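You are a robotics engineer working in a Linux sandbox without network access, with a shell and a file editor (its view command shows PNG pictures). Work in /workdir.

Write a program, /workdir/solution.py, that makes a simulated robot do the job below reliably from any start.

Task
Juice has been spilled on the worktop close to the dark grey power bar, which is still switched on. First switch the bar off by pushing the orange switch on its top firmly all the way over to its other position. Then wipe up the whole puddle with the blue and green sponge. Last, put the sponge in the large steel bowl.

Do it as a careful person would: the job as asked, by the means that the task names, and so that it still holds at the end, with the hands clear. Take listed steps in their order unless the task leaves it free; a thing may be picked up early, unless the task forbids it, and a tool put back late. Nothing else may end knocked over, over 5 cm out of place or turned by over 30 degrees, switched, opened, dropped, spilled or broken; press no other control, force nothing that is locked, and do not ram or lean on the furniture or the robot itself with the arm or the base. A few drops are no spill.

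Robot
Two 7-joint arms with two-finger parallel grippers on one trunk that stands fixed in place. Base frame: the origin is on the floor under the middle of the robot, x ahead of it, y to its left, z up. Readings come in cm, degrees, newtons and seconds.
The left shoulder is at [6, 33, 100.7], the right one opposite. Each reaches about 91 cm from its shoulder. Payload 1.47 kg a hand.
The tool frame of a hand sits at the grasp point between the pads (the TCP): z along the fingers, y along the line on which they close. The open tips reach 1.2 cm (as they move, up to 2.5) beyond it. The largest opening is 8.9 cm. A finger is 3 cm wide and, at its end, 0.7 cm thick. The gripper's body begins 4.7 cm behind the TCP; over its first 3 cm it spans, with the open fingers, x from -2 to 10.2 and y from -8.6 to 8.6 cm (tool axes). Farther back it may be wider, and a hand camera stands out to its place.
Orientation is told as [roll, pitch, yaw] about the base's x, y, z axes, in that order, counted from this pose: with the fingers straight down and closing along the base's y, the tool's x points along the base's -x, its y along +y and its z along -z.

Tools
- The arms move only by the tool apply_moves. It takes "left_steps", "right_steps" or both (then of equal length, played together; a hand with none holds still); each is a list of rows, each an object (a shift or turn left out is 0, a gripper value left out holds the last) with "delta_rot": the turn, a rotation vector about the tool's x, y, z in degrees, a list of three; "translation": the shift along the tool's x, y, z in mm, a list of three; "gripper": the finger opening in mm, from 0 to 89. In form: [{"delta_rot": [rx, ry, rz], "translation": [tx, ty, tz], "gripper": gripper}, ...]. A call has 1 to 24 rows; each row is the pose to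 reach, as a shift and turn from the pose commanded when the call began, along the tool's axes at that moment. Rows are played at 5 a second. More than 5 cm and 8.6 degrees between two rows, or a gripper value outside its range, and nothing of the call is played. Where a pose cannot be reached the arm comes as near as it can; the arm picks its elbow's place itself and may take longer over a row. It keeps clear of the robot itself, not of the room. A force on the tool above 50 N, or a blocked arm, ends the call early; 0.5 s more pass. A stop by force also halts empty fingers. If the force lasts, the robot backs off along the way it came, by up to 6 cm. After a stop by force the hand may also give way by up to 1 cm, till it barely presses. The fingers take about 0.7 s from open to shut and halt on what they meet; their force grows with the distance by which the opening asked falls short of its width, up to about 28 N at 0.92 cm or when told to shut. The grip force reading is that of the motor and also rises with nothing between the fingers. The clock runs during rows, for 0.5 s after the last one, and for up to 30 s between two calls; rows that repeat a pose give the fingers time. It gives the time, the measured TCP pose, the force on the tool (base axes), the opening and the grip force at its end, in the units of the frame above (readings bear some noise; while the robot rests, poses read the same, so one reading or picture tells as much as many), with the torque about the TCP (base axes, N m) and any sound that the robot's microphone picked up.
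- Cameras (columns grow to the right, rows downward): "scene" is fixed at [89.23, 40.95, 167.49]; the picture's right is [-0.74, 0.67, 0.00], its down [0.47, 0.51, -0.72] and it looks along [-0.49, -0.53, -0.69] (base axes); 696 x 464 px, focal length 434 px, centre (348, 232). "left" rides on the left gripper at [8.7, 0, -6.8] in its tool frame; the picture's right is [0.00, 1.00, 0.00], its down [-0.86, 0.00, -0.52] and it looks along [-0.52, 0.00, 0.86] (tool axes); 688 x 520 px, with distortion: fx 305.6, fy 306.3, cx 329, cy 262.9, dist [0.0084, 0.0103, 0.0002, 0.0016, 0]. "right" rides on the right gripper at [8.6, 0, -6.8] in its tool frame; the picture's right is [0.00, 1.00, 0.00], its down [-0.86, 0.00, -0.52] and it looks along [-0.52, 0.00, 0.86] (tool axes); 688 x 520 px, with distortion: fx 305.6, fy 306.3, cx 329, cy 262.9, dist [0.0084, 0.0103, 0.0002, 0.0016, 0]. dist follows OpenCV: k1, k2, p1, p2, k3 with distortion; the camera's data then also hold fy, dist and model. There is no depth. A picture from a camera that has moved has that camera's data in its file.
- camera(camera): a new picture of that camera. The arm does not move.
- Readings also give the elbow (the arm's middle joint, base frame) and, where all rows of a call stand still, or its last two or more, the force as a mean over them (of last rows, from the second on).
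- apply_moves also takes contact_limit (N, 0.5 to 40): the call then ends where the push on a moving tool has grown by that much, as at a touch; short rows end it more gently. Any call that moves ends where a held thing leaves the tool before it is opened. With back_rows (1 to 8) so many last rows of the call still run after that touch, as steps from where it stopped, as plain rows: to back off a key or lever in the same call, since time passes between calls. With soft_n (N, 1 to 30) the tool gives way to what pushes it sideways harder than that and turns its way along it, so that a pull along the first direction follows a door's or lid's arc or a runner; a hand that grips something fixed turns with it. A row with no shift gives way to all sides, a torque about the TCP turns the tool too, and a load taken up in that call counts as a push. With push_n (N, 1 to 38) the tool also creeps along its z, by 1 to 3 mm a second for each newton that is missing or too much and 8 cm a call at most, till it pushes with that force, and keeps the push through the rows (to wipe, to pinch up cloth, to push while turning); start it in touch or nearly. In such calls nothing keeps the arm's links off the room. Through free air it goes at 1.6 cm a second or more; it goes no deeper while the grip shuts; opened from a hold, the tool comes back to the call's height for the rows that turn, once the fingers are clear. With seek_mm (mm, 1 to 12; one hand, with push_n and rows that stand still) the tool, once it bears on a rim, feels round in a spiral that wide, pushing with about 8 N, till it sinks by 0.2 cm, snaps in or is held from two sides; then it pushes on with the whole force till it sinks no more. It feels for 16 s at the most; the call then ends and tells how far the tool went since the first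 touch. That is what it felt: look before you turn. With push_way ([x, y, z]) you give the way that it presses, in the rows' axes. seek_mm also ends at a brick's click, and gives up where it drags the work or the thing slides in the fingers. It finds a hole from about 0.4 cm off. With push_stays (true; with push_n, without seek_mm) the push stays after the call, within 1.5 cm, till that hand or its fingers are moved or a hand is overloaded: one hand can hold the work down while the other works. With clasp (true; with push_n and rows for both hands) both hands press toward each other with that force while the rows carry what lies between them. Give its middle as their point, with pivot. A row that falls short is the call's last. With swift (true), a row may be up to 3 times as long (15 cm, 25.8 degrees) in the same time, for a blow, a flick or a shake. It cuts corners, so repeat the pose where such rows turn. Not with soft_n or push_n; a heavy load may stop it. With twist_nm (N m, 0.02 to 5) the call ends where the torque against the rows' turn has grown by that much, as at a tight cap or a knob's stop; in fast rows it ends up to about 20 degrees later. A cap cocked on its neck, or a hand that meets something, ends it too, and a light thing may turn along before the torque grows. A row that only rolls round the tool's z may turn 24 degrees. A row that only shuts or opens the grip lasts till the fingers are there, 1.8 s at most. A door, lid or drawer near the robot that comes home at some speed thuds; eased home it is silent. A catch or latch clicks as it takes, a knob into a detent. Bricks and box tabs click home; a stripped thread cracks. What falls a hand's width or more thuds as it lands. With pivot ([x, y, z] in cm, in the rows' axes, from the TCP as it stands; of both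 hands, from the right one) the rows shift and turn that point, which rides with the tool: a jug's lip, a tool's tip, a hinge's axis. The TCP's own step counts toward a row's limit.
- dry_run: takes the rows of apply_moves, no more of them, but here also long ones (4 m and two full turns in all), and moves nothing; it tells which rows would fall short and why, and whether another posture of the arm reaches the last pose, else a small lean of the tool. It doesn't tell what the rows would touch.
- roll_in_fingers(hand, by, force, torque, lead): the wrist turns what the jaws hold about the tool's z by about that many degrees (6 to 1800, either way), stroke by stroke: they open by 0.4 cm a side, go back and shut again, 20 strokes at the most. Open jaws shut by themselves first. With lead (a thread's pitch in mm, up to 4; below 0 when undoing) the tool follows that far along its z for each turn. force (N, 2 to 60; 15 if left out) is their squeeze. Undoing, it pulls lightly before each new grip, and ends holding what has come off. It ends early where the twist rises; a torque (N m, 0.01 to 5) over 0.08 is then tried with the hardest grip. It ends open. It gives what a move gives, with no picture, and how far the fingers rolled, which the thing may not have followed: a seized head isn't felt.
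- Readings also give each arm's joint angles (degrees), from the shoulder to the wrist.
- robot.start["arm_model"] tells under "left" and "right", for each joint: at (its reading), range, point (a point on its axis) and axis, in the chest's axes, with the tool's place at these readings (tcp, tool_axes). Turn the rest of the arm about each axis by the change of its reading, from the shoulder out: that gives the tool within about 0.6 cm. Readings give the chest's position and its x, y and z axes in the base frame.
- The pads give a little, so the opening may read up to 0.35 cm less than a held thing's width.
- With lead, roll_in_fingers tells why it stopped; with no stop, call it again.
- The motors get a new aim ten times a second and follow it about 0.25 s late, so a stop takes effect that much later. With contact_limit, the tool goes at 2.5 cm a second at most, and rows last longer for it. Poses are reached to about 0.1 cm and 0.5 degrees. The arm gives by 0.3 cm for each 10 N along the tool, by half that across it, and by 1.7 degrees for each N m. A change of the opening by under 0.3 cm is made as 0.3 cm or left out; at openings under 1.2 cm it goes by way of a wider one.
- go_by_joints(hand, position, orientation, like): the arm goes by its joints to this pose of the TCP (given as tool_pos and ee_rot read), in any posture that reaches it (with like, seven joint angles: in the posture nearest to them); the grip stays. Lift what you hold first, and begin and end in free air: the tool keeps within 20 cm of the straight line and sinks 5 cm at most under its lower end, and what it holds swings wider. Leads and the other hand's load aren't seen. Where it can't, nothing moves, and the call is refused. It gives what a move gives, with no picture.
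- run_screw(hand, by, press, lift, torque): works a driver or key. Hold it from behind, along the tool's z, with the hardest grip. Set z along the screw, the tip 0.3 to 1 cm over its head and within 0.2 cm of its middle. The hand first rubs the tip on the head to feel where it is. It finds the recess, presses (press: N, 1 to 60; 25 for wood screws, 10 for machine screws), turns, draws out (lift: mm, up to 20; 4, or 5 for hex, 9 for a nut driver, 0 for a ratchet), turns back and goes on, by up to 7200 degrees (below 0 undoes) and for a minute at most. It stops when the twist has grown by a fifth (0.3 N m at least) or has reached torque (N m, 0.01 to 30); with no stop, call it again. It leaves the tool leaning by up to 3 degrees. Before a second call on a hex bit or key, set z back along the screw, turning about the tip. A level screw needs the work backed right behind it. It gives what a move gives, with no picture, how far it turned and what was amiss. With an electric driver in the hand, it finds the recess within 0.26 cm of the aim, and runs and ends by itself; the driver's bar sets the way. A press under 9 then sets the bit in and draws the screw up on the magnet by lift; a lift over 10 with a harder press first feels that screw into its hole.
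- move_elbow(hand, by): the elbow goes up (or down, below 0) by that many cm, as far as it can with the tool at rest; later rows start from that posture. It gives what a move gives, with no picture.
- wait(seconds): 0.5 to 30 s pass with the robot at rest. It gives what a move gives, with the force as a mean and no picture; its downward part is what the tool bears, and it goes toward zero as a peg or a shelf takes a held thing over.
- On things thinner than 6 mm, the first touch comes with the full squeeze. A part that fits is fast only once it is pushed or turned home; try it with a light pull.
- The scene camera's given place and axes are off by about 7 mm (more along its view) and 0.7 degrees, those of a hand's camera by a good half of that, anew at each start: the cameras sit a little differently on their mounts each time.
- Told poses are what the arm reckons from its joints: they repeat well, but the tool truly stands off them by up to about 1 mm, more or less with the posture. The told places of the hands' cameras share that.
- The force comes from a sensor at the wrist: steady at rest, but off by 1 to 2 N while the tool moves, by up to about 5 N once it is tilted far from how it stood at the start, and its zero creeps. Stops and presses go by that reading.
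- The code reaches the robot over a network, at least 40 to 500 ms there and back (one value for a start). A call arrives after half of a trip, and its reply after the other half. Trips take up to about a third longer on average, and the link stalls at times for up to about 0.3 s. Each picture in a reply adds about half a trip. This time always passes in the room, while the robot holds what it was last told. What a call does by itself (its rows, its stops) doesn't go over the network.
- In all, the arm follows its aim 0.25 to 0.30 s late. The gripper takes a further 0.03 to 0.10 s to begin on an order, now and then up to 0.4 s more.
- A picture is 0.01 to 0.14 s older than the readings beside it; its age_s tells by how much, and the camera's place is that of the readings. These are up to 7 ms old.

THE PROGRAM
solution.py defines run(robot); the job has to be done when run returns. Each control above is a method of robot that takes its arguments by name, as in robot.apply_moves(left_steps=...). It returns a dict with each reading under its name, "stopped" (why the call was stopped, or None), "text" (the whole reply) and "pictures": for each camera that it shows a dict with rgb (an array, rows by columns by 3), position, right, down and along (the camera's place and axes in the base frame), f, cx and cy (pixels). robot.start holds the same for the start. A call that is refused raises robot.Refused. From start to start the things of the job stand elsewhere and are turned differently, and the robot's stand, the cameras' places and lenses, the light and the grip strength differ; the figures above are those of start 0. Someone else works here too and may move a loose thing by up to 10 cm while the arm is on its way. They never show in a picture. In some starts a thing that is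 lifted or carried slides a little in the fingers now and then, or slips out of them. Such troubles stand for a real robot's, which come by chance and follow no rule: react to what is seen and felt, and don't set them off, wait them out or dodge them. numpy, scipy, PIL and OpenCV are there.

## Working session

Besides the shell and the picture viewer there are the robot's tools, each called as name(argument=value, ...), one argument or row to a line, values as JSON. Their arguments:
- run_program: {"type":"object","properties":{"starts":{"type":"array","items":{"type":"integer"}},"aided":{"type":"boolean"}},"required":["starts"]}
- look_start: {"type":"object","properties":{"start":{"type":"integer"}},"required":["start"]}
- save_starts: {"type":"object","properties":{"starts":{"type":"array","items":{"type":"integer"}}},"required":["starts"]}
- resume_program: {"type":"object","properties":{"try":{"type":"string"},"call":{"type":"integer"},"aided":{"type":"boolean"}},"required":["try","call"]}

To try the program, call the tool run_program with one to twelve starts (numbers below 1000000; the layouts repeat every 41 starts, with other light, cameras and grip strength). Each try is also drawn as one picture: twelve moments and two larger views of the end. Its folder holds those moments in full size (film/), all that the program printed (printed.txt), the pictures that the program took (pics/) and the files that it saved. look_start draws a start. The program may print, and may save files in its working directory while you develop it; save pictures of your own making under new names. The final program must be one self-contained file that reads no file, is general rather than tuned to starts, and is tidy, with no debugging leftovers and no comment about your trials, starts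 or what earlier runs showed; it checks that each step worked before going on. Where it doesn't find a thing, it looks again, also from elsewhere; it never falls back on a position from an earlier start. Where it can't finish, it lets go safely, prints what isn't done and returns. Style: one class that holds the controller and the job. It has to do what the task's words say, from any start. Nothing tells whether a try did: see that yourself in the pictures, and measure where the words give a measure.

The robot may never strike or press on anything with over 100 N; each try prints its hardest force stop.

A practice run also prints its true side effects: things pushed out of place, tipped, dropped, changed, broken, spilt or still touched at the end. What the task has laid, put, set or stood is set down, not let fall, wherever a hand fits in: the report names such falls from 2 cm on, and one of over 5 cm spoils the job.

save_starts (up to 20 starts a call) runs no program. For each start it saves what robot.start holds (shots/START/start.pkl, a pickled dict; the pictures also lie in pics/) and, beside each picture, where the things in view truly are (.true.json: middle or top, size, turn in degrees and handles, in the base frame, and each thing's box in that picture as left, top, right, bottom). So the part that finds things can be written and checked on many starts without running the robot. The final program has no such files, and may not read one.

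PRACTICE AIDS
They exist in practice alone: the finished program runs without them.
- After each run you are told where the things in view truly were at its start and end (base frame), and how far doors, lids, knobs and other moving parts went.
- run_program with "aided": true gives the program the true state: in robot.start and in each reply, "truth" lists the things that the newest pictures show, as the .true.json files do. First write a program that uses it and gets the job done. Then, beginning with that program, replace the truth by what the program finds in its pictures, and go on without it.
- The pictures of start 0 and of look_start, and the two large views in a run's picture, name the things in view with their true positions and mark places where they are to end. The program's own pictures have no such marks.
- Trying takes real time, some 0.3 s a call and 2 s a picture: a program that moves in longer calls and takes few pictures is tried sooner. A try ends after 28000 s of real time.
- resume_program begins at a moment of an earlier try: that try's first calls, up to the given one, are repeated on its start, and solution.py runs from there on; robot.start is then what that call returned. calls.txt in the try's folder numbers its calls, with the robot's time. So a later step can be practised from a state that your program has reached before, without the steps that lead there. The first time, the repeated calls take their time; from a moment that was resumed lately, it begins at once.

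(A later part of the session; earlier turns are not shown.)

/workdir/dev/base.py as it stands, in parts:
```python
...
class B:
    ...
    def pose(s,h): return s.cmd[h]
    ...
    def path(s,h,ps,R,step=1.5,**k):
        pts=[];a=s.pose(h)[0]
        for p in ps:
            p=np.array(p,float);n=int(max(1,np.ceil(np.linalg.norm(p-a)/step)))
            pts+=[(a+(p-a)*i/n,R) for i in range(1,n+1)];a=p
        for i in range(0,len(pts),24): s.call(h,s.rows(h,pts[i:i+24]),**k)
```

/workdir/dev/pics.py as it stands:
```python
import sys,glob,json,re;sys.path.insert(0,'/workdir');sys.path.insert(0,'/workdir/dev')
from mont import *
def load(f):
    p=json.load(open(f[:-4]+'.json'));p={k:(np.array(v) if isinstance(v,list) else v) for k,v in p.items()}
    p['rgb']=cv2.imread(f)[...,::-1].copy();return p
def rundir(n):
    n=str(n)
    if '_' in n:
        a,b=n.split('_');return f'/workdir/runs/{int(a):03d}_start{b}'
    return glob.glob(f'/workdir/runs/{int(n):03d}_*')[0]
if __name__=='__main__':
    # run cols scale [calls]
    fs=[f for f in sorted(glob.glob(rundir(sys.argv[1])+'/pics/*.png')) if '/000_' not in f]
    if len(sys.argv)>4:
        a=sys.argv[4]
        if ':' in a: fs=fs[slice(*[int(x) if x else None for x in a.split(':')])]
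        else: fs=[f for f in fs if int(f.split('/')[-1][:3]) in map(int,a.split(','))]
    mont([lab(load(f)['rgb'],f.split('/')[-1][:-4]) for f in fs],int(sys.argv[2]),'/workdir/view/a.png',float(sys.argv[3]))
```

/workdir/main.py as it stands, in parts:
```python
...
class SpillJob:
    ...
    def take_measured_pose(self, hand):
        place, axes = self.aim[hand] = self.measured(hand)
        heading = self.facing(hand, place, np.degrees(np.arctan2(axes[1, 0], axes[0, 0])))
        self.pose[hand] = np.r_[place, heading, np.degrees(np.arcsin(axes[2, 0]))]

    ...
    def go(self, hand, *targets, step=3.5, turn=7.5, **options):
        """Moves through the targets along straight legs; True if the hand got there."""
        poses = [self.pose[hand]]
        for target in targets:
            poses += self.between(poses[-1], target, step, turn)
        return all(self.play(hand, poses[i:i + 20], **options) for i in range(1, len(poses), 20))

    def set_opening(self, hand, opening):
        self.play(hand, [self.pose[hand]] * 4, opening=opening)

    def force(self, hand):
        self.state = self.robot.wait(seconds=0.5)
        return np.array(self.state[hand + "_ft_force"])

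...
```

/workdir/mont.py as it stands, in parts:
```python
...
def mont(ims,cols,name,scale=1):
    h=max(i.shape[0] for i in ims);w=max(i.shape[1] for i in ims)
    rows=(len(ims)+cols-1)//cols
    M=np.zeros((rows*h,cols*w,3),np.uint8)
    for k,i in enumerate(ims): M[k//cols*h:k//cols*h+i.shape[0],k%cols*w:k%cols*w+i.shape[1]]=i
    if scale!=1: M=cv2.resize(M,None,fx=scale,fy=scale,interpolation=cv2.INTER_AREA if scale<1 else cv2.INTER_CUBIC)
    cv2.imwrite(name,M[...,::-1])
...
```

run_program(
  starts=[3,9,24,25,27],
)

```text
start 3: the program ran to its end; ended at 151 s after 96 calls; force stops 0; side effects: none; picture: runs/010_start3/film.png
truly, at the start (base frame, cm): power bar switch middle [60.3, 10.3, 93.9], slid to 1.0 (shut 0.0, open 1.0); sponge middle [53.7, 0.1, 91.6]; steel mixing bowl middle [47.6, -30.4, 96.2], turned 16.0 degrees; cards drawer middle [48.5, 27.7, 97.5], slid to 0.0 (shut 0.0, open 10.0)
truly, at the end (base frame, cm): power bar switch middle [60.3, 9.3, 93.9], slid to 0.0 (shut 0.0, open 1.0); sponge middle [48.0, -30.5, 92.0]; steel mixing bowl middle [47.6, -30.4, 96.2], turned 15.0 degrees; boards drawer middle [48.5, 36.0, 97.5], slid to 0.0 (shut 0.0, open 10.0); cells drawer middle [48.5, 44.3, 97.5], slid to 0.0 (shut 0.0, open 10.0); parts chest middle [48.0, 36.0, 95.6], turned 90.0 degrees; cards drawer middle [48.5, 27.7, 97.5], slid to 0.0 (shut 0.0, open 10.0); heat sinks drawer middle [48.5, 36.0, 92.0], slid to 0.0 (shut 0.0, open 10.0); sticks drawer middle [48.5, 44.3, 92.0], slid to 0.0 (shut 0.0, open 10.0); headers drawer middle [48.5, 27.7, 92.0], slid to 0.0 (shut 0.0, open 10.0); fan rotor middle [68.4, 53.3, 96.0], turned to -0.0 degrees (shut -10000000.0, open 10000000.0);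 system master stick middle [57.6, 18.7, 90.4], turned 102.0 degrees; fume fan middle [69.0, 53.0, 95.3], turned 65.0 degrees; cell charger middle [75.0, 29.5, 91.1], turned 90.0 degrees; card writer middle [73.5, 20.0, 91.0], turned 90.0 degrees
truly, parts that move: power bar switch slides from 0 (shut) to 10 (open) mm: 10 at the start, -0 to 10 on the way, 0 at the end; cards drawer slides from 0 (shut) to 100 (open) mm: 0 at the start, 0 to 0 on the way, 0 at the end; headers drawer slides from 0 (shut) to 100 (open) mm: 0 at the start, 0 to 0 on the way, 0 at the end; boards drawer slides from 0 (shut) to 100 (open) mm: 0 at the start, 0 to 0 on the way, 0 at the end; heat sinks drawer slides from 0 (shut) to 100 (open) mm: 0 at the start, 0 to 0 on the way, 0 at the end; cells drawer slides from 0 (shut) to 100 (open) mm: 0 at the start, 0 to 0 on the way, 0 at the end; sticks drawer slides from 0 (shut) to 100 (open) mm: 0 at the start, 0 to 0 on the way, 0 at the end; write button slides from 0 (shut) to 1 (open) mm: -0 at the start, -0 to -0 on the way, -0 at the end
The job is done.

start 9: the program ran to its end; ended at 151 s after 98 calls; force stops 0; side effects: none; picture: runs/010_start9/film.png
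truly, at the start (base frame, cm): power bar switch middle [70.3, 15.3, 93.9], slid to 1.0 (shut 0.0, open 1.0); sponge middle [70.7, -5.8, 91.6]; steel mixing bowl middle [63.0, -24.0, 96.2], turned 90.0 degrees
truly, at the end (base frame, cm): power bar switch middle [70.3, 14.3, 93.9], slid to -0.0 (shut 0.0, open 1.0); sponge middle [63.5, -24.1, 92.0]; steel mixing bowl middle [63.0, -24.0, 96.2], turned 90.0 degrees; parts chest middle [58.0, 41.0, 95.6], turned 90.0 degrees; cards drawer middle [58.5, 32.7, 97.5], slid to 0.0 (shut 0.0, open 10.0); system master stick middle [67.6, 23.8, 90.4], turned 102.0 degrees; small monitor middle [75.7, -56.6, 95.0], turned 93.0 degrees; monitor stand middle [75.1, -57.2, 93.4], turned 93.0 degrees
truly, parts that move: power bar switch slides from 0 (shut) to 10 (open) mm: 10 at the start, -0 to 10 on the way, -0 at the end; cards drawer slides from 0 (shut) to 100 (open) mm: 0 at the start, 0 to 0 on the way, 0 at the end; headers drawer slides from 0 (shut) to 100 (open) mm: 0 at the start, 0 to 0 on the way, 0 at the end; boards drawer slides from 0 (shut) to 100 (open) mm: 0 at the start, 0 to 0 on the way, 0 at the end; write button slides from 0 (shut) to 1 (open) mm: -0 at the start, -0 to -0 on the way, -0 at the end; heat sinks drawer slides from 0 (shut) to 100 (open) mm: 0 at the start, 0 to 0 on the way, 0 at the end; back charger bay spring slides from 0 (shut) to 2 (open) mm: -0 at the start, -0 to -0 on the way, -0 at the end; front charger bay spring slides from 0 (shut) to 2 (open) mm: -0 at the start, -0 to -0 on the way, -0 at the end
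The job is done.

start 24: the program ran to its end; ended at 249 s after 184 calls; force stops 0; side effects: sponge was let fall 4 cm into its place; picture: runs/010_start24/film.png
truly, at the start (base frame, cm): power bar switch middle [70.3, 15.3, 93.9], slid to 1.0 (shut 0.0, open 1.0); sponge middle [63.4, 2.5, 91.6]; steel mixing bowl middle [59.6, -31.2, 96.2], turned -84.0 degrees; cards drawer middle [58.5, 32.7, 97.5], slid to 0.0 (shut 0.0, open 10.0); memory card middle [61.7, 31.1, 96.1], turned 85.0 degrees; parts chest middle [58.0, 41.0, 95.6], turned 90.0 degrees
truly, at the end (base frame, cm): power bar switch middle [70.3, 14.3, 93.9], slid to -0.0 (shut 0.0, open 1.0); sponge middle [63.1, 3.5, 91.6]; steel mixing bowl middle [59.6, -31.2, 96.2], turned -84.0 degrees; parts chest middle [58.0, 41.0, 95.6], turned 90.0 degrees; cards drawer middle [58.5, 32.7, 97.5], slid to 0.0 (shut 0.0, open 10.0); memory card middle [61.7, 31.1, 96.1], turned 85.0 degrees; system master stick middle [67.6, 23.7, 90.4], turned 102.0 degrees; small monitor middle [75.7, -56.6, 95.0], turned 93.0 degrees; monitor stand middle [75.1, -57.3, 93.4], turned 93.0 degrees
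truly, parts that move: power bar switch slides from 0 (shut) to 10 (open) mm: 10 at the start, -0 to 10 on the way, -0 at the end; cards drawer slides from 0 (shut) to 100 (open) mm: 0 at the start, 0 to 0 on the way, 0 at the end; headers drawer slides from 0 (shut) to 100 (open) mm: 0 at the start, 0 to 0 on the way, 0 at the end; boards drawer slides from 0 (shut) to 100 (open) mm: 0 at the start, 0 to 0 on the way, 0 at the end; write button slides from 0 (shut) to 1 (open) mm: -0 at the start, -0 to -0 on the way, -0 at the end; heat sinks drawer slides from 0 (shut) to 100 (open) mm: 0 at the start, 0 to 0 on the way, 0 at the end; back charger bay spring slides from 0 (shut) to 2 (open) mm: -0 at the start, -0 to -0 on the way, -0 at the end; front charger bay spring slides from 0 (shut) to 2 (open) mm: -0 at the start, -0 to -0 on the way, -0 at the end
Stopped: the sponge keeps slipping away
Not done: wipe up the puddle; put the sponge in the bowl

start 25: the program ran to its end; ended at 147 s after 83 calls; force stops 0; side effects: none; picture: runs/010_start25/film.png
truly, at the start (base frame, cm): power bar switch middle [60.3, 15.3, 93.9], slid to 1.0 (shut 0.0, open 1.0); sponge middle [52.1, -2.1, 91.6]; steel mixing bowl middle [48.9, -22.7, 96.2], turned -94.0 degrees; cards drawer middle [48.5, 32.7, 97.5], slid to 0.0 (shut 0.0, open 10.0)
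truly, at the end (base frame, cm): power bar switch middle [60.3, 14.3, 93.9], slid to -0.0 (shut 0.0, open 1.0); sponge middle [48.8, -23.4, 92.1]; steel mixing bowl middle [48.9, -22.7, 96.2], turned -94.0 degrees; boards drawer middle [48.5, 41.0, 97.5], slid to 0.0 (shut 0.0, open 10.0); cards drawer middle [48.5, 32.7, 97.5], slid to 0.0 (shut 0.0, open 10.0); parts chest middle [48.0, 41.0, 95.6], turned 90.0 degrees; cells drawer middle [48.5, 49.3, 97.5], slid to 0.0 (shut 0.0, open 10.0); heat sinks drawer middle [48.5, 41.0, 92.0], slid to 0.0 (shut 0.0, open 10.0); headers drawer middle [48.5, 32.7, 92.0], slid to 0.0 (shut 0.0, open 10.0); sticks drawer middle [48.5, 49.3, 92.0], slid to 0.0 (shut 0.0, open 10.0); system master stick middle [57.6, 23.8, 90.4], turned 102.0 degrees; fan rotor middle [68.4, 58.3, 96.0], turned to -0.0 degrees (shut -10000000.0, open 10000000.0); monitor stand middle [65.1, -57.2, 93.4], turned 93.0 degrees; fume fan middle [69.0, 58.0, 95.3], turned 65.0 degrees; cell charger middle [75.0, 34.5, 91.1], turned 90.0 degrees; card writer middle [73.5, 25.0, 91.0], turned 90.0 degrees
truly, parts that move: power bar switch slides from 0 (shut) to 10 (open) mm: 10 at the start, -0 to 10 on the way, -0 at the end; cards drawer slides from 0 (shut) to 100 (open) mm: 0 at the start, 0 to 0 on the way, 0 at the end; headers drawer slides from 0 (shut) to 100 (open) mm: 0 at the start, 0 to 0 on the way, 0 at the end; boards drawer slides from 0 (shut) to 100 (open) mm: 0 at the start, 0 to 0 on the way, 0 at the end; heat sinks drawer slides from 0 (shut) to 100 (open) mm: 0 at the start, 0 to 0 on the way, 0 at the end; cells drawer slides from 0 (shut) to 100 (open) mm: 0 at the start, 0 to 0 on the way, 0 at the end; sticks drawer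 slides from 0 (shut) to 100 (open) mm: 0 at the start, 0 to 0 on the way, 0 at the end; write button slides from 0 (shut) to 1 (open) mm: -0 at the start, -0 to -0 on the way, -0 at the end
The job is done.

start 27: the program ran to its end; ended at 179 s after 96 calls; force stops 0; side effects: none; picture: runs/010_start27/film.png
truly, at the start (base frame, cm): power bar switch middle [70.3, 10.3, 93.9], slid to 1.0 (shut 0.0, open 1.0); sponge middle [64.1, -5.0, 91.6]; steel mixing bowl middle [58.9, -29.5, 96.2], turned 108.0 degrees
truly, at the end (base frame, cm): power bar switch middle [70.3, 9.3, 93.9], slid to -0.0 (shut 0.0, open 1.0); sponge middle [59.0, -30.0, 92.0]; steel mixing bowl middle [58.9, -29.5, 96.2], turned 108.0 degrees; parts chest middle [58.0, 36.0, 95.6], turned 90.0 degrees; system master stick middle [67.6, 18.7, 90.4], turned 102.0 degrees; small monitor middle [75.7, -61.6, 95.0], turned 93.0 degrees
truly, parts that move: power bar switch slides from 0 (shut) to 10 (open) mm: 10 at the start, -0 to 10 on the way, -0 at the end; cards drawer slides from 0 (shut) to 100 (open) mm: 0 at the start, 0 to 0 on the way, 0 at the end; headers drawer slides from 0 (shut) to 100 (open) mm: 0 at the start, 0 to 0 on the way, 0 at the end; boards drawer slides from 0 (shut) to 100 (open) mm: 0 at the start, 0 to 0 on the way, 0 at the end; write button slides from 0 (shut) to 1 (open) mm: -0 at the start, -0 to -0 on the way, -0 at the end; heat sinks drawer slides from 0 (shut) to 100 (open) mm: 0 at the start, 0 to 0 on the way, 0 at the end; back charger bay spring slides from 0 (shut) to 2 (open) mm: -0 at the start, -0 to -0 on the way, -0 at the end; front charger bay spring slides from 0 (shut) to 2 (open) mm: -0 at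 the start, -0 to -0 on the way, -0 at the end
The job is done.
```

```bash
cd /workdir; sed -n '4,30p' runs/010_start24/trace.txt | cut -c1-190; echo ...; grep -A14 "# lift_out" runs/010_start24/trace.txt | head -50 | cut -c1-190; echo; grep -c "" runs/010_start24/trace.txt; ls runs/010_start24/pics | grep png | tr '\n' ' ' | cut -c1-700; for s in 3 9 27; do grep -A7 "# slide" runs/010_start$s/trace.txt | grep -v pic| cut -c1-170; done
```

```text
  pic left  = find_bar {place=[70.4,14.8] angle=271.00 score=0.79 end=[70.4,17.1]}
# push_switch 0.25
  t8.8 l n7 o0 to[70.5,10.3,97.5,1.0,10.0] at[70.5,10.3,97.5] F[-0.1,0.1,-0.5] w0.0/22.3 E119
  = force [-0.1,0.0,-0.4]
  t12.1 l n9 c3.00 to[70.5,10.3,95.0,1.0,10.0] at[70.5,10.4,96.0] F[-0.3,0.1,0.4] w0.0/22.8 E119 stopped in row 8 (left hand): TOUCH
  = force [0.0,0.0,-0.1]
  t14.5 l n4 c3.00 to[70.5,10.4,95.0,1.0,10.0] at[70.5,10.4,96.0] F[0.0,0.0,0.1] w0.0/22.7 E119 stopped in row 3 (left hand): TOUCH
  t16.4 l n6  to[70.4,17.3,98.2,1.0,10.0] at[70.4,17.2,98.1] F[0.0,-0.6,-0.3] w0.0/23.3 E121
  t18.1 l n5 c5.00 to[70.4,17.3,96.2,1.0,10.0] at[70.4,17.2,96.2] F[0.0,0.2,-0.2] w0.0/23.0 E121
  = force [0.1,0.0,-0.1]
  t22.6 l n20 c7.00 to[70.5,13.3,96.2,1.0,10.0] at[70.4,15.4,96.2] F[-0.3,1.8,-0.4] w0.0/22.6 E120 stopped in row 14 (left hand): TOUCH
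  = force [-0.3,1.4,-0.8]
  t25.2 l n4  to[70.4,14.8,96.2,1.0,10.0] at[70.4,15.4,96.1] F[-1.3,7.1,-0.5] w0.0/22.9 E120
  = force [-1.5,7.0,-0.4]
  t27.5 l n2  to[70.4,14.7,96.2,1.0,10.0] at[70.4,15.4,96.1] F[-2.8,8.5,0.0] w0.0/23.0 E120
  = force [-2.8,8.5,-0.3]
  t31.5 l n11  to[70.4,16.0,96.2,1.0,10.0] at[70.4,15.9,96.1] F[-0.2,-0.1,-0.5] w0.0/22.5 E120
  = push_switch True
  t32.8 l n3  to[70.4,16.0,99.6,1.0,10.0] at[70.4,16.0,99.6] F[-0.3,0.1,-0.6] w0.0/23.1 E121
  t34.3 l n4  to[69.5,16.2,108.5,1.0,10.0] at[69.4,16.4,108.4] F[-0.1,-0.2,-1.0] w0.0/23.1 E121
  t35.8 l n3 o0 to[64.9,16.4,108.6,-15.8,20.0] at[64.9,16.5,108.7] F[0.0,0.4,-0.5] w0.0/22.3 E128
  pic left  = find_bar {place=[70.4,13.9] angle=271.50 score=0.81 end=[70.4,17.2]}
# survey_puddle
  pic scene  = find_puddle {place=[53.4,11.2]}
  t38.0 l n5 o0 to[48.1,13.6,108.6,-24.7,20.0] at[48.1,13.8,108.7] F[-0.1,0.1,-0.5] w0.0/22.6 E129
  pic left  = find_puddle {place=[54.5,11.7]}
  t40.2 l n6 o0 to[52.0,16.9,108.6,-63.7,20.0] at[52.0,17.0,108.6] F[0.0,-0.3,-0.4] w0.0/22.9 E127
...
# lift_out
  t67.6 r n11 c15.00 to[60.6,2.6,96.2,7.0,12.0] at[61.0,2.4,96.0] F[7.8,0.4,-4.4] w4.44/3.6 E124
  = lift_out True
  = grip_sponge True
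  pic scene  = find_bowl {place=[58.5,-32.2] score=0.57}
# rub arr(707, 2)
  t69.5 r n8  to[56.7,5.4,95.8,42.6,12.0] at[58.0,4.5,95.8] F[0.2,0.2,0.2] w4.32/0.0 E125 stopped in row 6 (right hand): the held thing left the tool
  = rub False
# pick_up
  pic scene  = find_bowl {place=[58.5,-32.2] score=0.54}
  t71.1 r n3  to[58.0,4.5,99.2,31.0,12.0] at[58.0,4.5,99.2] F[0.2,0.0,-0.2] w4.32/0.0 E125
  t72.7 r n4  to[58.0,4.5,108.5,31.0,12.0] at[57.9,4.5,108.4] F[0.2,0.2,-0.4] w4.32/0.0 E125
  t75.8 r n12 o0 to[52.7,-32.3,122.6,0.8,20.0] at[52.6,-32.4,122.6] F[0.1,0.3,-0.2] w0.0/23.0 E130
  pic right  = find_bowl {place=[59.5,-31.5] score=0.66}
  pic scene  = find_sponge {place=[62.3,2.5] angle=0.65 shape=(9.50,6.50,3.20) misfit=0.63}
--
# lift_out
  t92.2 r n11 c15.00 to[60.4,3.1,96.2,0.6,12.0] at[60.8,2.8,95.8] F[8.7,0.5,-4.3] w4.44/3.5 E124
  = lift_out True
  = grip_sponge True
  pic scene  = find_bowl {place=[58.5,-32.2] score=0.55}
# rub arr(707, 2)
  t94.7 r n10  to[56.7,5.4,95.8,42.6,12.0] at[58.5,4.1,95.7] F[2.4,-2.0,-0.6] w4.36/1.6 E125 stopped in row 6 (right hand): the held thing left the tool
  = rub False
# pick_up
  pic scene  = find_bowl {place=[58.5,-32.0] score=0.55}
  t96.3 r n3  to[58.5,4.1,99.2,24.4,12.0] at[58.5,4.0,98.7] F[5.1,-1.4,-6.1] w4.36/0.5 E125
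  t98.4 r n4  to[58.5,4.1,108.5,24.4,12.0] at[59.0,3.5,103.5] F[10.4,0.6,-18.6] w4.32/0.1 E124 stops so far: 1 stopped in row 4 (right hand): the arm was blocked
  t100.4 r n12 o0 to[52.7,-32.1,122.6,1.1,20.0] at[56.1,-10.4,112.5] F[0.2,0.3,0.0] w0.0/22.4 E130 heard: thud stops so far: 1 stopped in row 5 (right hand): the held thing left the tool
  pic right  = find_bowl {place=[59.5,-31.5] score=0.62}
  pic scene  = find_sponge {place=[62.2,2.5] angle=0.61 shape=(9.50,6.50,3.20) misfit=0.49}
--
# lift_out
  t116.0 r n11 c15.00 to[60.4,3.1,96.2,0.6,12.0] at[60.8,2.8,95.9] F[8.3,0.9,-4.3] w4.48/3.6 E124 stops so far: 1
  = lift_out True
  = grip_sponge True
  pic scene  = find_bowl {place=[58.2,-31.0] score=0.56}
# rub arr(707, 2)
  t118.0 r n10  to[56.7,5.4,95.8,42.6,12.0] at[58.5,4.2,95.8] F[1.3,-1.3,-0.7] w4.44/0.8 E125 stops so far: 1 stopped in row 6 (right hand): the held thing left the tool
  = rub False
# pick_up
  pic scene  = find_bowl {place=[58.5,-32.0] score=0.54}
  t119.7 r n3  to[58.5,4.2,99.3,22.1,12.2] at[58.6,4.0,98.8] F[4.3,-0.6,-5.6] w4.44/0.7 E125 stops so far: 1
  t121.7 r n4  to[58.5,4.2,108.5,22.1,12.2] at[59.2,3.6,103.5] F[9.4,0.8,-18.7] w4.4/0.1 E124 stops so far: 2 stopped in row 4 (right hand): the arm was blocked
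  t123.6 r n12 o0 to[52.7,-32.1,122.6,1.1,20.0] at[56.4,-8.9,111.8] F[-0.1,0.1,-0.1] w0.0/20.7 E129 heard: thud stops so far: 2 stopped in row 5 (right hand): the held thing left the tool
  pic right  = find_bowl {place=[60.2,-31.2] score=0.44}
  pic scene  = find_sponge {place=[62.2,2.5] angle=0.69 shape=(9.50,6.50,3.20) misfit=0.49}
--
# lift_out
  t138.3 r n11 c15.00 to[60.3,3.1,96.2,0.5,12.0] at[60.7,2.9,95.9] F[8.1,0.7,-3.9] w4.48/3.0 E124 stops so far: 2

252
000_left.png 000_right.png 000_scene.png 001_scene.png 005_left.png 028_left.png 029_scene.png 031_left.png 033_left.png 036_scene.png 040_right.png 041_scene.png 043_right.png 046_scene.png 047_right.png 049_right.png 052_right.png 056_scene.png 058_scene.png 063_right.png 064_scene.png 066_right.png 069_scene.png 070_right.png 072_right.png 075_right.png 079_scene.png 081_scene.png 086_right.png 087_scene.png 089_right.png 091_scene.png 092_right.png 094_right.png 097_right.png 100_scene.png 102_scene.png 106_right.png 107_scene.png 109_right.png 111_scene.png 112_right.png 114_right.png 116_right.png 120_scene.png 122_scene.png 126_right.png 127_scene.png 129_right.png 131_scene.png 132_r
# slide_sponge arr(3, 5)[54.0,0.3,95.7,34.8,0.0][50.0,0.3,95.7,19.8,0.0]
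  t54.0 r n3 o2.00 to[54.0,0.3,108.5,34.8,0.0] at[54.0,0.2,108.4] F[0.2,-0.1,-0.3] w2.0/0.0 E125
  t57.0 r n6  to[54.0,0.3,100.2,34.8,0.0] at[53.9,0.2,100.2] F[0.2,0.3,-0.3] w2.0/0.0 E126
  = force [-0.1,0.0,0.2]
  t62.4 r n19 c3.00 to[54.0,0.3,94.7,34.8,0.0] at[54.0,0.3,95.6] F[-0.2,0.0,1.7] w2.0/0.1 E126 stopped in row 18 (right hand): TOUCH
  = force [-0.2,0.0,2.0]
# slide_sponge arr(6, 5)[72.4,-5.0,96.1,-23.0,40.0][62.5,-3.7,96.1,-53.0,40.0]
  t52.1 r n7 o2.00 to[72.4,-5.0,108.5,-23.0,40.0] at[72.4,-5.0,108.5] F[0.4,0.0,-0.5] w2.02/0.1 E121
  t54.2 r n6  to[72.4,-5.0,100.6,-23.0,40.0] at[72.3,-5.0,100.5] F[0.2,-0.1,-0.6] w2.02/0.1 E120
  = force [0.5,0.0,-0.7]
  t59.7 r n19 c3.00 to[72.4,-5.0,95.1,-23.0,40.0] at[72.4,-4.9,95.8] F[0.3,0.0,1.7] w2.02/0.1 E119 stopped in row 19 (right hand): TOUCH
  = force [0.7,0.3,1.5]
# slide_sponge arr(3, 5)[63.6,-5.3,95.9,25.7,10.0][59.6,-5.3,95.9,25.7,10.0]
  t64.4 r n2 o2.00 to[63.6,-5.3,108.5,25.7,10.0] at[63.6,-5.2,108.5] F[0.0,0.2,-0.2] w2.0/0.1 E125
  t67.5 r n6  to[63.6,-5.3,100.4,25.7,10.0] at[63.6,-5.2,100.4] F[-0.1,-0.2,0.2] w2.0/0.0 E125
  = force [-0.3,-0.2,0.3]
  t73.4 r n19 c3.00 to[63.6,-5.3,94.9,25.7,10.0] at[63.6,-5.3,95.6] F[-0.2,-0.2,2.0] w2.0/0.0 E125 stopped in row 19 (right hand): TOUCH
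  = force [-0.2,-0.1,2.3]
```

View /workdir/runs/010_start24/film.png

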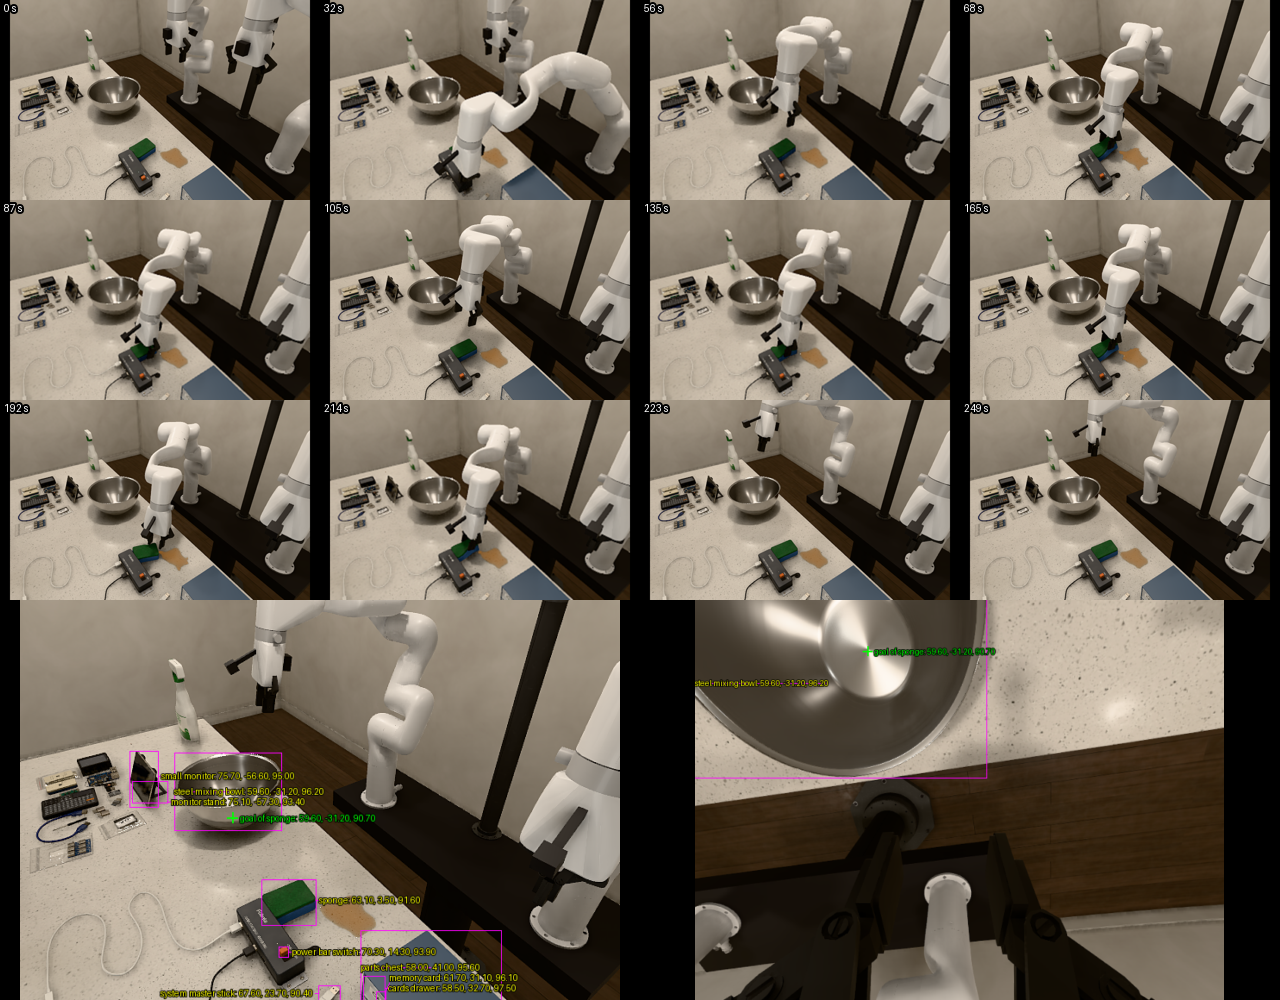

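```bash
cd /workdir; sed -n 48,55p runs/010_start24/calls.txt | cut -c1-150; python - <<'E'
import sys;sys.path.insert(0,'dev')
from replay import *
ims=[]
for f in ['049_right','052_right','075_right','097_right']:
    ims.append(lab(load(f'runs/010_start24/pics/{f}.png')['rgb'],f))
mont(ims,2,'view/a.png',1.0)
for c in ['scene','left','right']:
    for t in json.load(open(f'shots/24/pics/000_{c}.true.json'))['things']:
        if t['name']=='sponge': print(t)
E
cat > dev/exp_head.py <<'E'

class X(SpillJob):
    def __init__(self, robot):
        self.robot=robot; self.state=robot.wait(seconds=0.5)
        self.shoulder={'left':np.array([6,33,100.7]),'right':np.array([6,-33,100.7])}
        self.lens={'left':np.array([8.6,0,-6.8]),'right':np.array([8.6,0,-6.8])};self.aim={};self.pose={}
        for h in ('left','right'): self.take_measured_pose(h)
        self.bar = self.bowl = self.puddle = self.sponge = self.grasp = None
    def mv(self,d,step=0.3,pic=False,**k):
        self.go('right',self.pose['right']+np.r_[d,np.zeros(5-len(d))],step=step,turn=3,**k);s=self.state
        print(d,s['right_tool_pos'],s['right_ft_force'],s['right_ft_torque'],s['right_width'],s['right_gripper_force'],(s['stopped'] or '')[:50])
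        if pic: self.robot.camera(camera='right')
E
cat main.py dev/exp_head.py > solution.py; cat >> solution.py <<'E'
def run(robot):
    j=X(robot)
    j.set_opening('right',2.0); j.mv([0,0,0])
    for i in range(5): j.mv([-1,0,0.0],pic=i in(1,3))
    for i in range(3): print(j.force('right'), robot.wait(seconds=2)['right_ft_force'])
    robot.camera(camera='right');robot.camera(camera='scene')
E
```

```text
48 69.7 s camera
49 71.1 s apply_moves
50 72.7 s apply_moves
51 75.8 s apply_moves
52 75.9 s camera
53 76.2 s camera
54 79.2 s apply_moves
55 79.3 s camera
{'name': 'sponge', 'centre': [63.4, 2.5, 91.6], 'corners': [[58.6, 4.9, 91.9], [59.4, -1.0, 92.9], [68.4, 0.2, 90.5], [67.6, 6.2, 90.3]], 'top_z': 93.4, 'box': [276, 320, 338, 376]}
{'name': 'sponge', 'centre': [63.4, 2.5, 91.6], 'corners': [[58.6, 4.9, 91.9], [59.4, -1.0, 92.9], [68.4, 0.2, 90.5], [67.6, 6.2, 90.3]], 'top_z': 93.4, 'box': [208, 304, 258, 359]}
{'name': 'sponge', 'centre': [63.4, 2.5, 91.6], 'corners': [[58.6, 4.9, 91.9], [59.4, -1.0, 92.9], [68.4, 0.2, 90.5], [67.6, 6.2, 90.3]], 'top_z': 93.4, 'box': [393, 298, 440, 358]}
```

View /workdir/view/a.png

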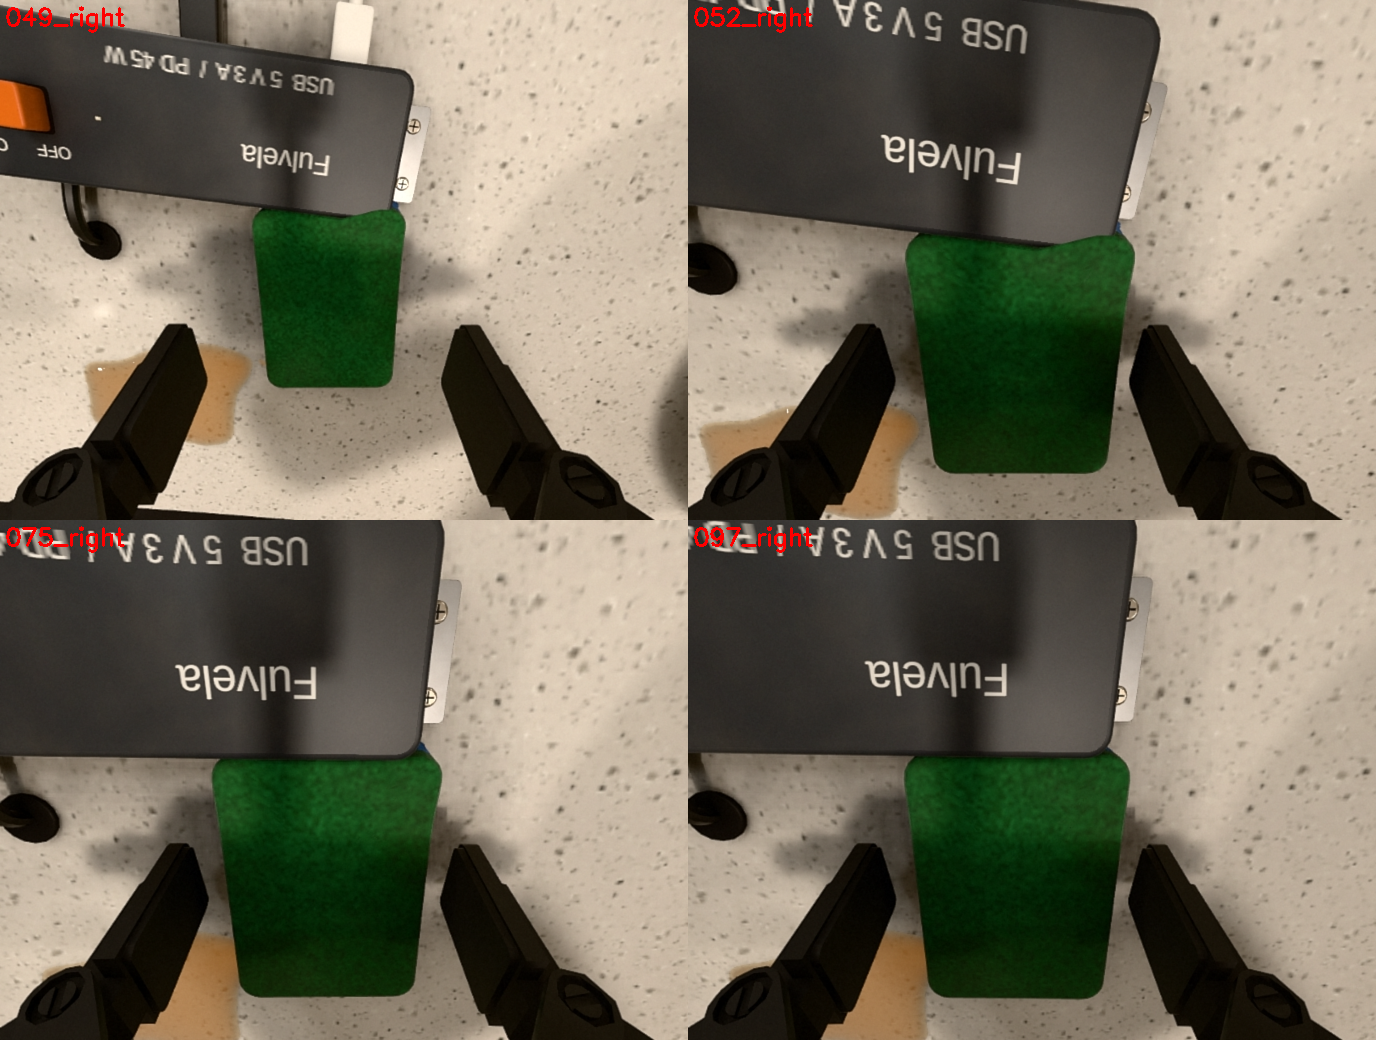

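```bash
cd /workdir; sed -n 40,48p runs/010_start24/calls.txt | cut -c1-150; grep -B4 -m1 "# lift_out" runs/010_start24/trace.txt | cut -c1-150
```

```text
40 58.8 s apply_moves
41 58.9 s camera
42 62.5 s apply_moves
43 62.7 s camera
44 64.7 s apply_moves
45 67.6 s apply_moves
46 67.8 s camera
47 69.5 s apply_moves
48 69.7 s camera
  pic right  = find_sponge {place=[63.4,2.7] angle=6.85 shape=(9.50,6.50,3.20) misfit=0.31}
  t62.5 r n10 c5.00 to[63.1,2.6,93.3,7.0,12.0] at[63.1,2.7,93.3] F[0.0,0.1,-0.1] w8.88/0.1 E122
  pic right  = find_sponge {place=[63.3,2.6] angle=6.88 shape=(9.50,6.50,3.20) misfit=0.29}
  t64.7 r n4 o4.42 to[63.1,2.6,93.3,7.0,12.0] at[63.1,2.6,93.7] F[-1.5,-1.1,3.3] w4.6/7.9 E122
# lift_out
```

resume_program(
  try="010_start24",
  call=44,
)

```text
start 24: the program ran to its end; ended at 89 s after 18 calls; force stops 0; side effects: sponge is still touched; sponge was laid on the spill, not wiped over it; picture: runs/011_start24/film.png
truly, at the start (base frame, cm): power bar switch middle [70.3, 15.3, 93.9], slid to 1.0 (shut 0.0, open 1.0); sponge middle [63.4, 2.5, 91.6]; steel mixing bowl middle [59.6, -31.2, 96.2], turned -84.0 degrees; cards drawer middle [58.5, 32.7, 97.5], slid to 0.0 (shut 0.0, open 10.0); memory card middle [61.7, 31.1, 96.1], turned 85.0 degrees; parts chest middle [58.0, 41.0, 95.6], turned 90.0 degrees
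truly, at the end (base frame, cm): power bar switch middle [70.3, 14.3, 93.9], slid to -0.0 (shut 0.0, open 1.0); sponge middle [61.5, 2.3, 91.6]; steel mixing bowl middle [59.6, -31.2, 96.2], turned -84.0 degrees; white wide plug middle [74.3, 3.0, 91.2], turned 90.0 degrees; black wide plug middle [74.3, 9.0, 91.2], turned 90.0 degrees; system master stick middle [67.6, 23.7, 90.4], turned 102.0 degrees; parts chest middle [58.0, 41.0, 95.6], turned 90.0 degrees; cards drawer middle [58.5, 32.7, 97.5], slid to 0.0 (shut 0.0, open 10.0); memory card middle [61.7, 31.1, 96.1], turned 85.0 degrees; black charging lead middle [88.9, 10.7, 90.3]; card writer middle [83.5, 25.0, 91.0], turned 90.0 degrees; white charging lead middle [92.6, -8.3, 90.2]; cell charger middle [85.0, 34.5, 91.1], turned 90.0 degrees; black small plug middle [102.1, 8.5, 90.3], turned -60.0 degrees; power bank middle [99.0, 21.0, 90.8], turned 98.0 degrees
truly, parts that move: power bar switch slides from 0 (shut) to 10 (open) mm: 10 at the start, -0 to 10 on the way, -0 at the end; cards drawer slides from 0 (shut) to 100 (open) mm: 0 at the start, 0 to 0 on the way, 0 at the end
[0, 0, 0] [63.14, 2.72, 93.94] [-2.8, -1.7, 6.4] [-0.04, 0.06, -0.02] 2.52 19.2 
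[-1, 0, 0.0] [62.5, 2.57, 93.99] [5.0, -0.2, 5.6] [-0.03, -0.11, -0.02] 2.56 18.1 
[-1, 0, 0.0] [61.88, 2.46, 93.98] [11.9, 0.9, 4.5] [-0.01, -0.19, -0.01] 2.56 18.4 
[-1, 0, 0.0] [61.15, 2.36, 94.04] [18.8, 1.8, 2.8] [0.01, -0.32, -0.01] 2.56 18.7 
[-1, 0, 0.0] [60.59, 2.19, 94.07] [25.6, 3.4, 1.0] [0.06, -0.44, 0.01] 2.56 19.0 
[-1, 0, 0.0] [59.84, 2.12, 94.08] [30.8, 3.5, 0.6] [0.04, -0.52, 0.01] 2.56 18.7 
[30.6  3.5  0.7] [30.7, 3.5, 0.7]
[30.5  3.4  0.8] [30.5, 3.4, 0.8]
[30.4  3.3  0.7] [30.6, 3.4, 0.7]
```

```bash
cd /workdir; python - <<'E'
import sys;sys.path.insert(0,'dev')
from replay import *
fs=sorted(glob.glob('runs/011_start24/pics/*.png'))[-4:];print(fs)
ims=[load(f)['rgb'] for f in fs]
ims[-1]=cv2.resize(ims[-1][300:430,230:402],None,fx=4,fy=4,interpolation=cv2.INTER_CUBIC)
mont(ims,2,'view/a.png',1.0)
E
```

```text
['runs/011_start24/pics/062_right.png', 'runs/011_start24/pics/066_right.png', 'runs/011_start24/pics/076_right.png', 'runs/011_start24/pics/077_scene.png']
```

View /workdir/view/a.png

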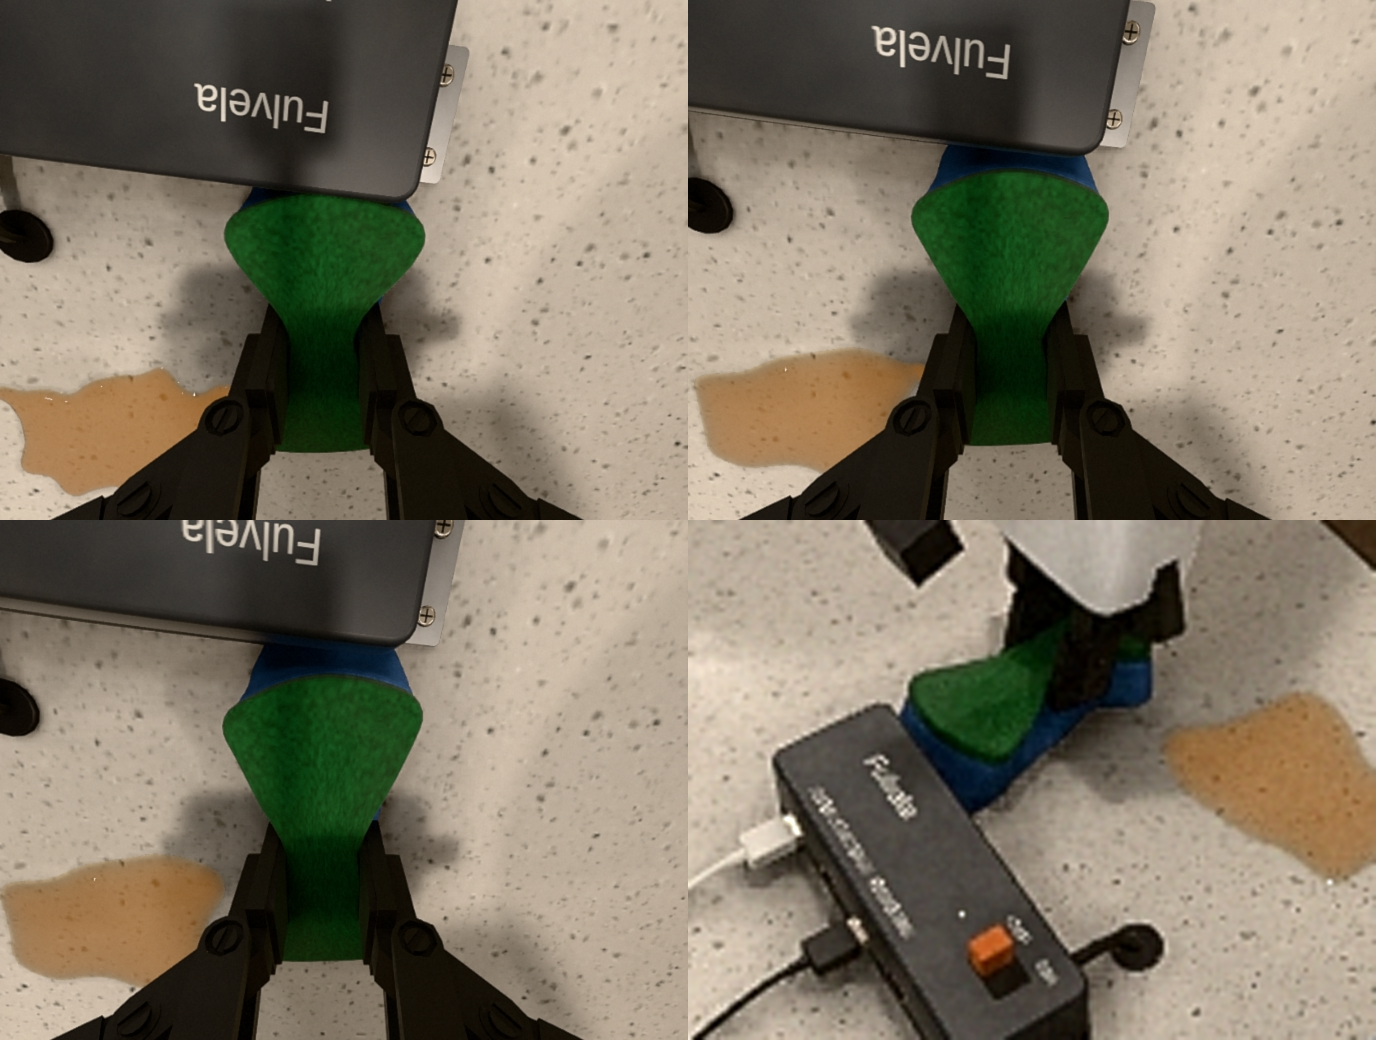

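```bash
cd /workdir; cat main.py dev/exp_head.py > solution.py; cat >> solution.py <<'E'
def run(robot):
    j=X(robot)
    j.set_opening('right',2.5); j.mv([0,0,0.5])
    for i in range(8): j.mv([0,-1,0.0],pic=i in(2,5))
    robot.camera(camera='right');robot.camera(camera='scene')
E
cat > dev/last4.py <<'E'
from replay import *
fs=sorted(glob.glob(rundir(sys.argv[1])+'/pics/*.png'))[-4:]
ims=[load(f)['rgb'] for f in fs]
ims[-1]=cv2.resize(ims[-1][300:430,230:402],None,fx=4,fy=4,interpolation=cv2.INTER_CUBIC)
mont(ims,2,'/workdir/view/a.png',0.7)
E
```

```text
(no output)
```

resume_program(
  try="010_start24",
  call=44,
)

```text
start 24: the program ran to its end; ended at 83 s after 15 calls; force stops 0; side effects: sponge is still touched; sponge was laid on the spill, not wiped over it; picture: runs/012_start24/film.png
truly, at the start (base frame, cm): power bar switch middle [70.3, 15.3, 93.9], slid to 1.0 (shut 0.0, open 1.0); sponge middle [63.4, 2.5, 91.6]; steel mixing bowl middle [59.6, -31.2, 96.2], turned -84.0 degrees; cards drawer middle [58.5, 32.7, 97.5], slid to 0.0 (shut 0.0, open 10.0); memory card middle [61.7, 31.1, 96.1], turned 85.0 degrees; parts chest middle [58.0, 41.0, 95.6], turned 90.0 degrees
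truly, at the end (base frame, cm): power bar switch middle [70.3, 14.3, 93.9], slid to -0.0 (shut 0.0, open 1.0); sponge middle [63.7, -2.0, 91.7]; steel mixing bowl middle [59.6, -31.2, 96.2], turned -84.0 degrees; white wide plug middle [74.3, 3.0, 91.2], turned 90.0 degrees; black wide plug middle [74.3, 9.0, 91.2], turned 90.0 degrees; parts chest middle [58.0, 41.0, 95.6], turned 90.0 degrees; cards drawer middle [58.5, 32.7, 97.5], slid to 0.0 (shut 0.0, open 10.0); system master stick middle [67.6, 23.7, 90.4], turned 102.0 degrees; memory card middle [61.7, 31.1, 96.1], turned 85.0 degrees; black charging lead middle [88.9, 10.7, 90.3]; white charging lead middle [92.6, -8.3, 90.2]; white small plug middle [105.8, -2.0, 90.3], turned 0.0 degrees
truly, parts that move: power bar switch slides from 0 (shut) to 10 (open) mm: 10 at the start, -0 to 10 on the way, -0 at the end; cards drawer slides from 0 (shut) to 100 (open) mm: 0 at the start, 0 to 0 on the way, 0 at the end
[0, 0, 0.5] [63.07, 2.69, 94.09] [-1.8, -0.7, 3.3] [-0.05, 0.04, -0.03] 2.8 15.2 
[0, -1, 0.0] [62.99, 2.06, 94.16] [-1.3, 3.3, 2.7] [0.1, 0.02, 0.02] 2.8 14.8 
[0, -1, 0.0] [62.96, 1.29, 94.16] [-0.3, 5.9, 2.7] [0.15, 0.06, 0.09] 2.8 14.5 
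[0, -1, 0.0] [62.91, 0.53, 94.19] [1.0, 9.0, 2.0] [0.21, 0.01, 0.16] 2.8 15.0 
[0, -1, 0.0] [62.9, -0.2, 94.23] [2.4, 12.1, 1.6] [0.28, -0.02, 0.23] 2.8 15.0 
[0, -1, 0.0] [62.9, -0.99, 94.36] [4.0, 15.6, 1.2] [0.38, -0.04, 0.31] 2.8 14.9 
[0, -1, 0.0] [62.87, -1.67, 94.42] [4.6, 18.2, 1.5] [0.45, -0.06, 0.35] 2.8 14.9 
[0, -1, 0.0] [62.94, -2.79, 94.56] [3.2, 16.5, 3.5] [0.48, -0.11, 0.34] 2.84 12.2 
[0, -1, 0.0] [62.91, -3.57, 94.62] [4.5, 19.2, 4.4] [0.55, -0.13, 0.36] 2.84 11.6
```

```bash
cd /workdir; (cd dev; python last4.py 12); cp view/a.png view/b.png; cat main.py dev/exp_head.py > solution.py; cat >> solution.py <<'E'
def run(robot):
    j=X(robot)
    j.set_opening('right',1.5); j.mv([0,0,0.5])
    j.mv([-4,0,0.0])
    for i in range(3):
        j.mv([0,-3,0.0,-20]);j.mv([0,6,0,40],pic=True);j.mv([0,-3,0,-20])
        j.mv([-.7,0,0])
    robot.camera(camera='scene')
E
```

```text
Traceback (most recent call last):
  File "/workdir/dev/last4.py", line 1, in <module>
    from replay import *
  File "/workdir/dev/replay.py", line 9, in <module>
    _J=job();_rel={}
  File "/workdir/dev/replay.py", line 8, in job
    r=R();r.start=L(s);return SpillJob(r)
                  ~^^^
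  File "/workdir/mont.py", line 2, in L
    def L(s): return pickle.load(open(f'shots/{s}/start.pkl','rb'))
                                 ~~~~^^^^^^^^^^^^^^^^^^^^^^^^^^^^^
FileNotFoundError: [Errno 2] No such file or directory: 'shots/0/start.pkl'
```

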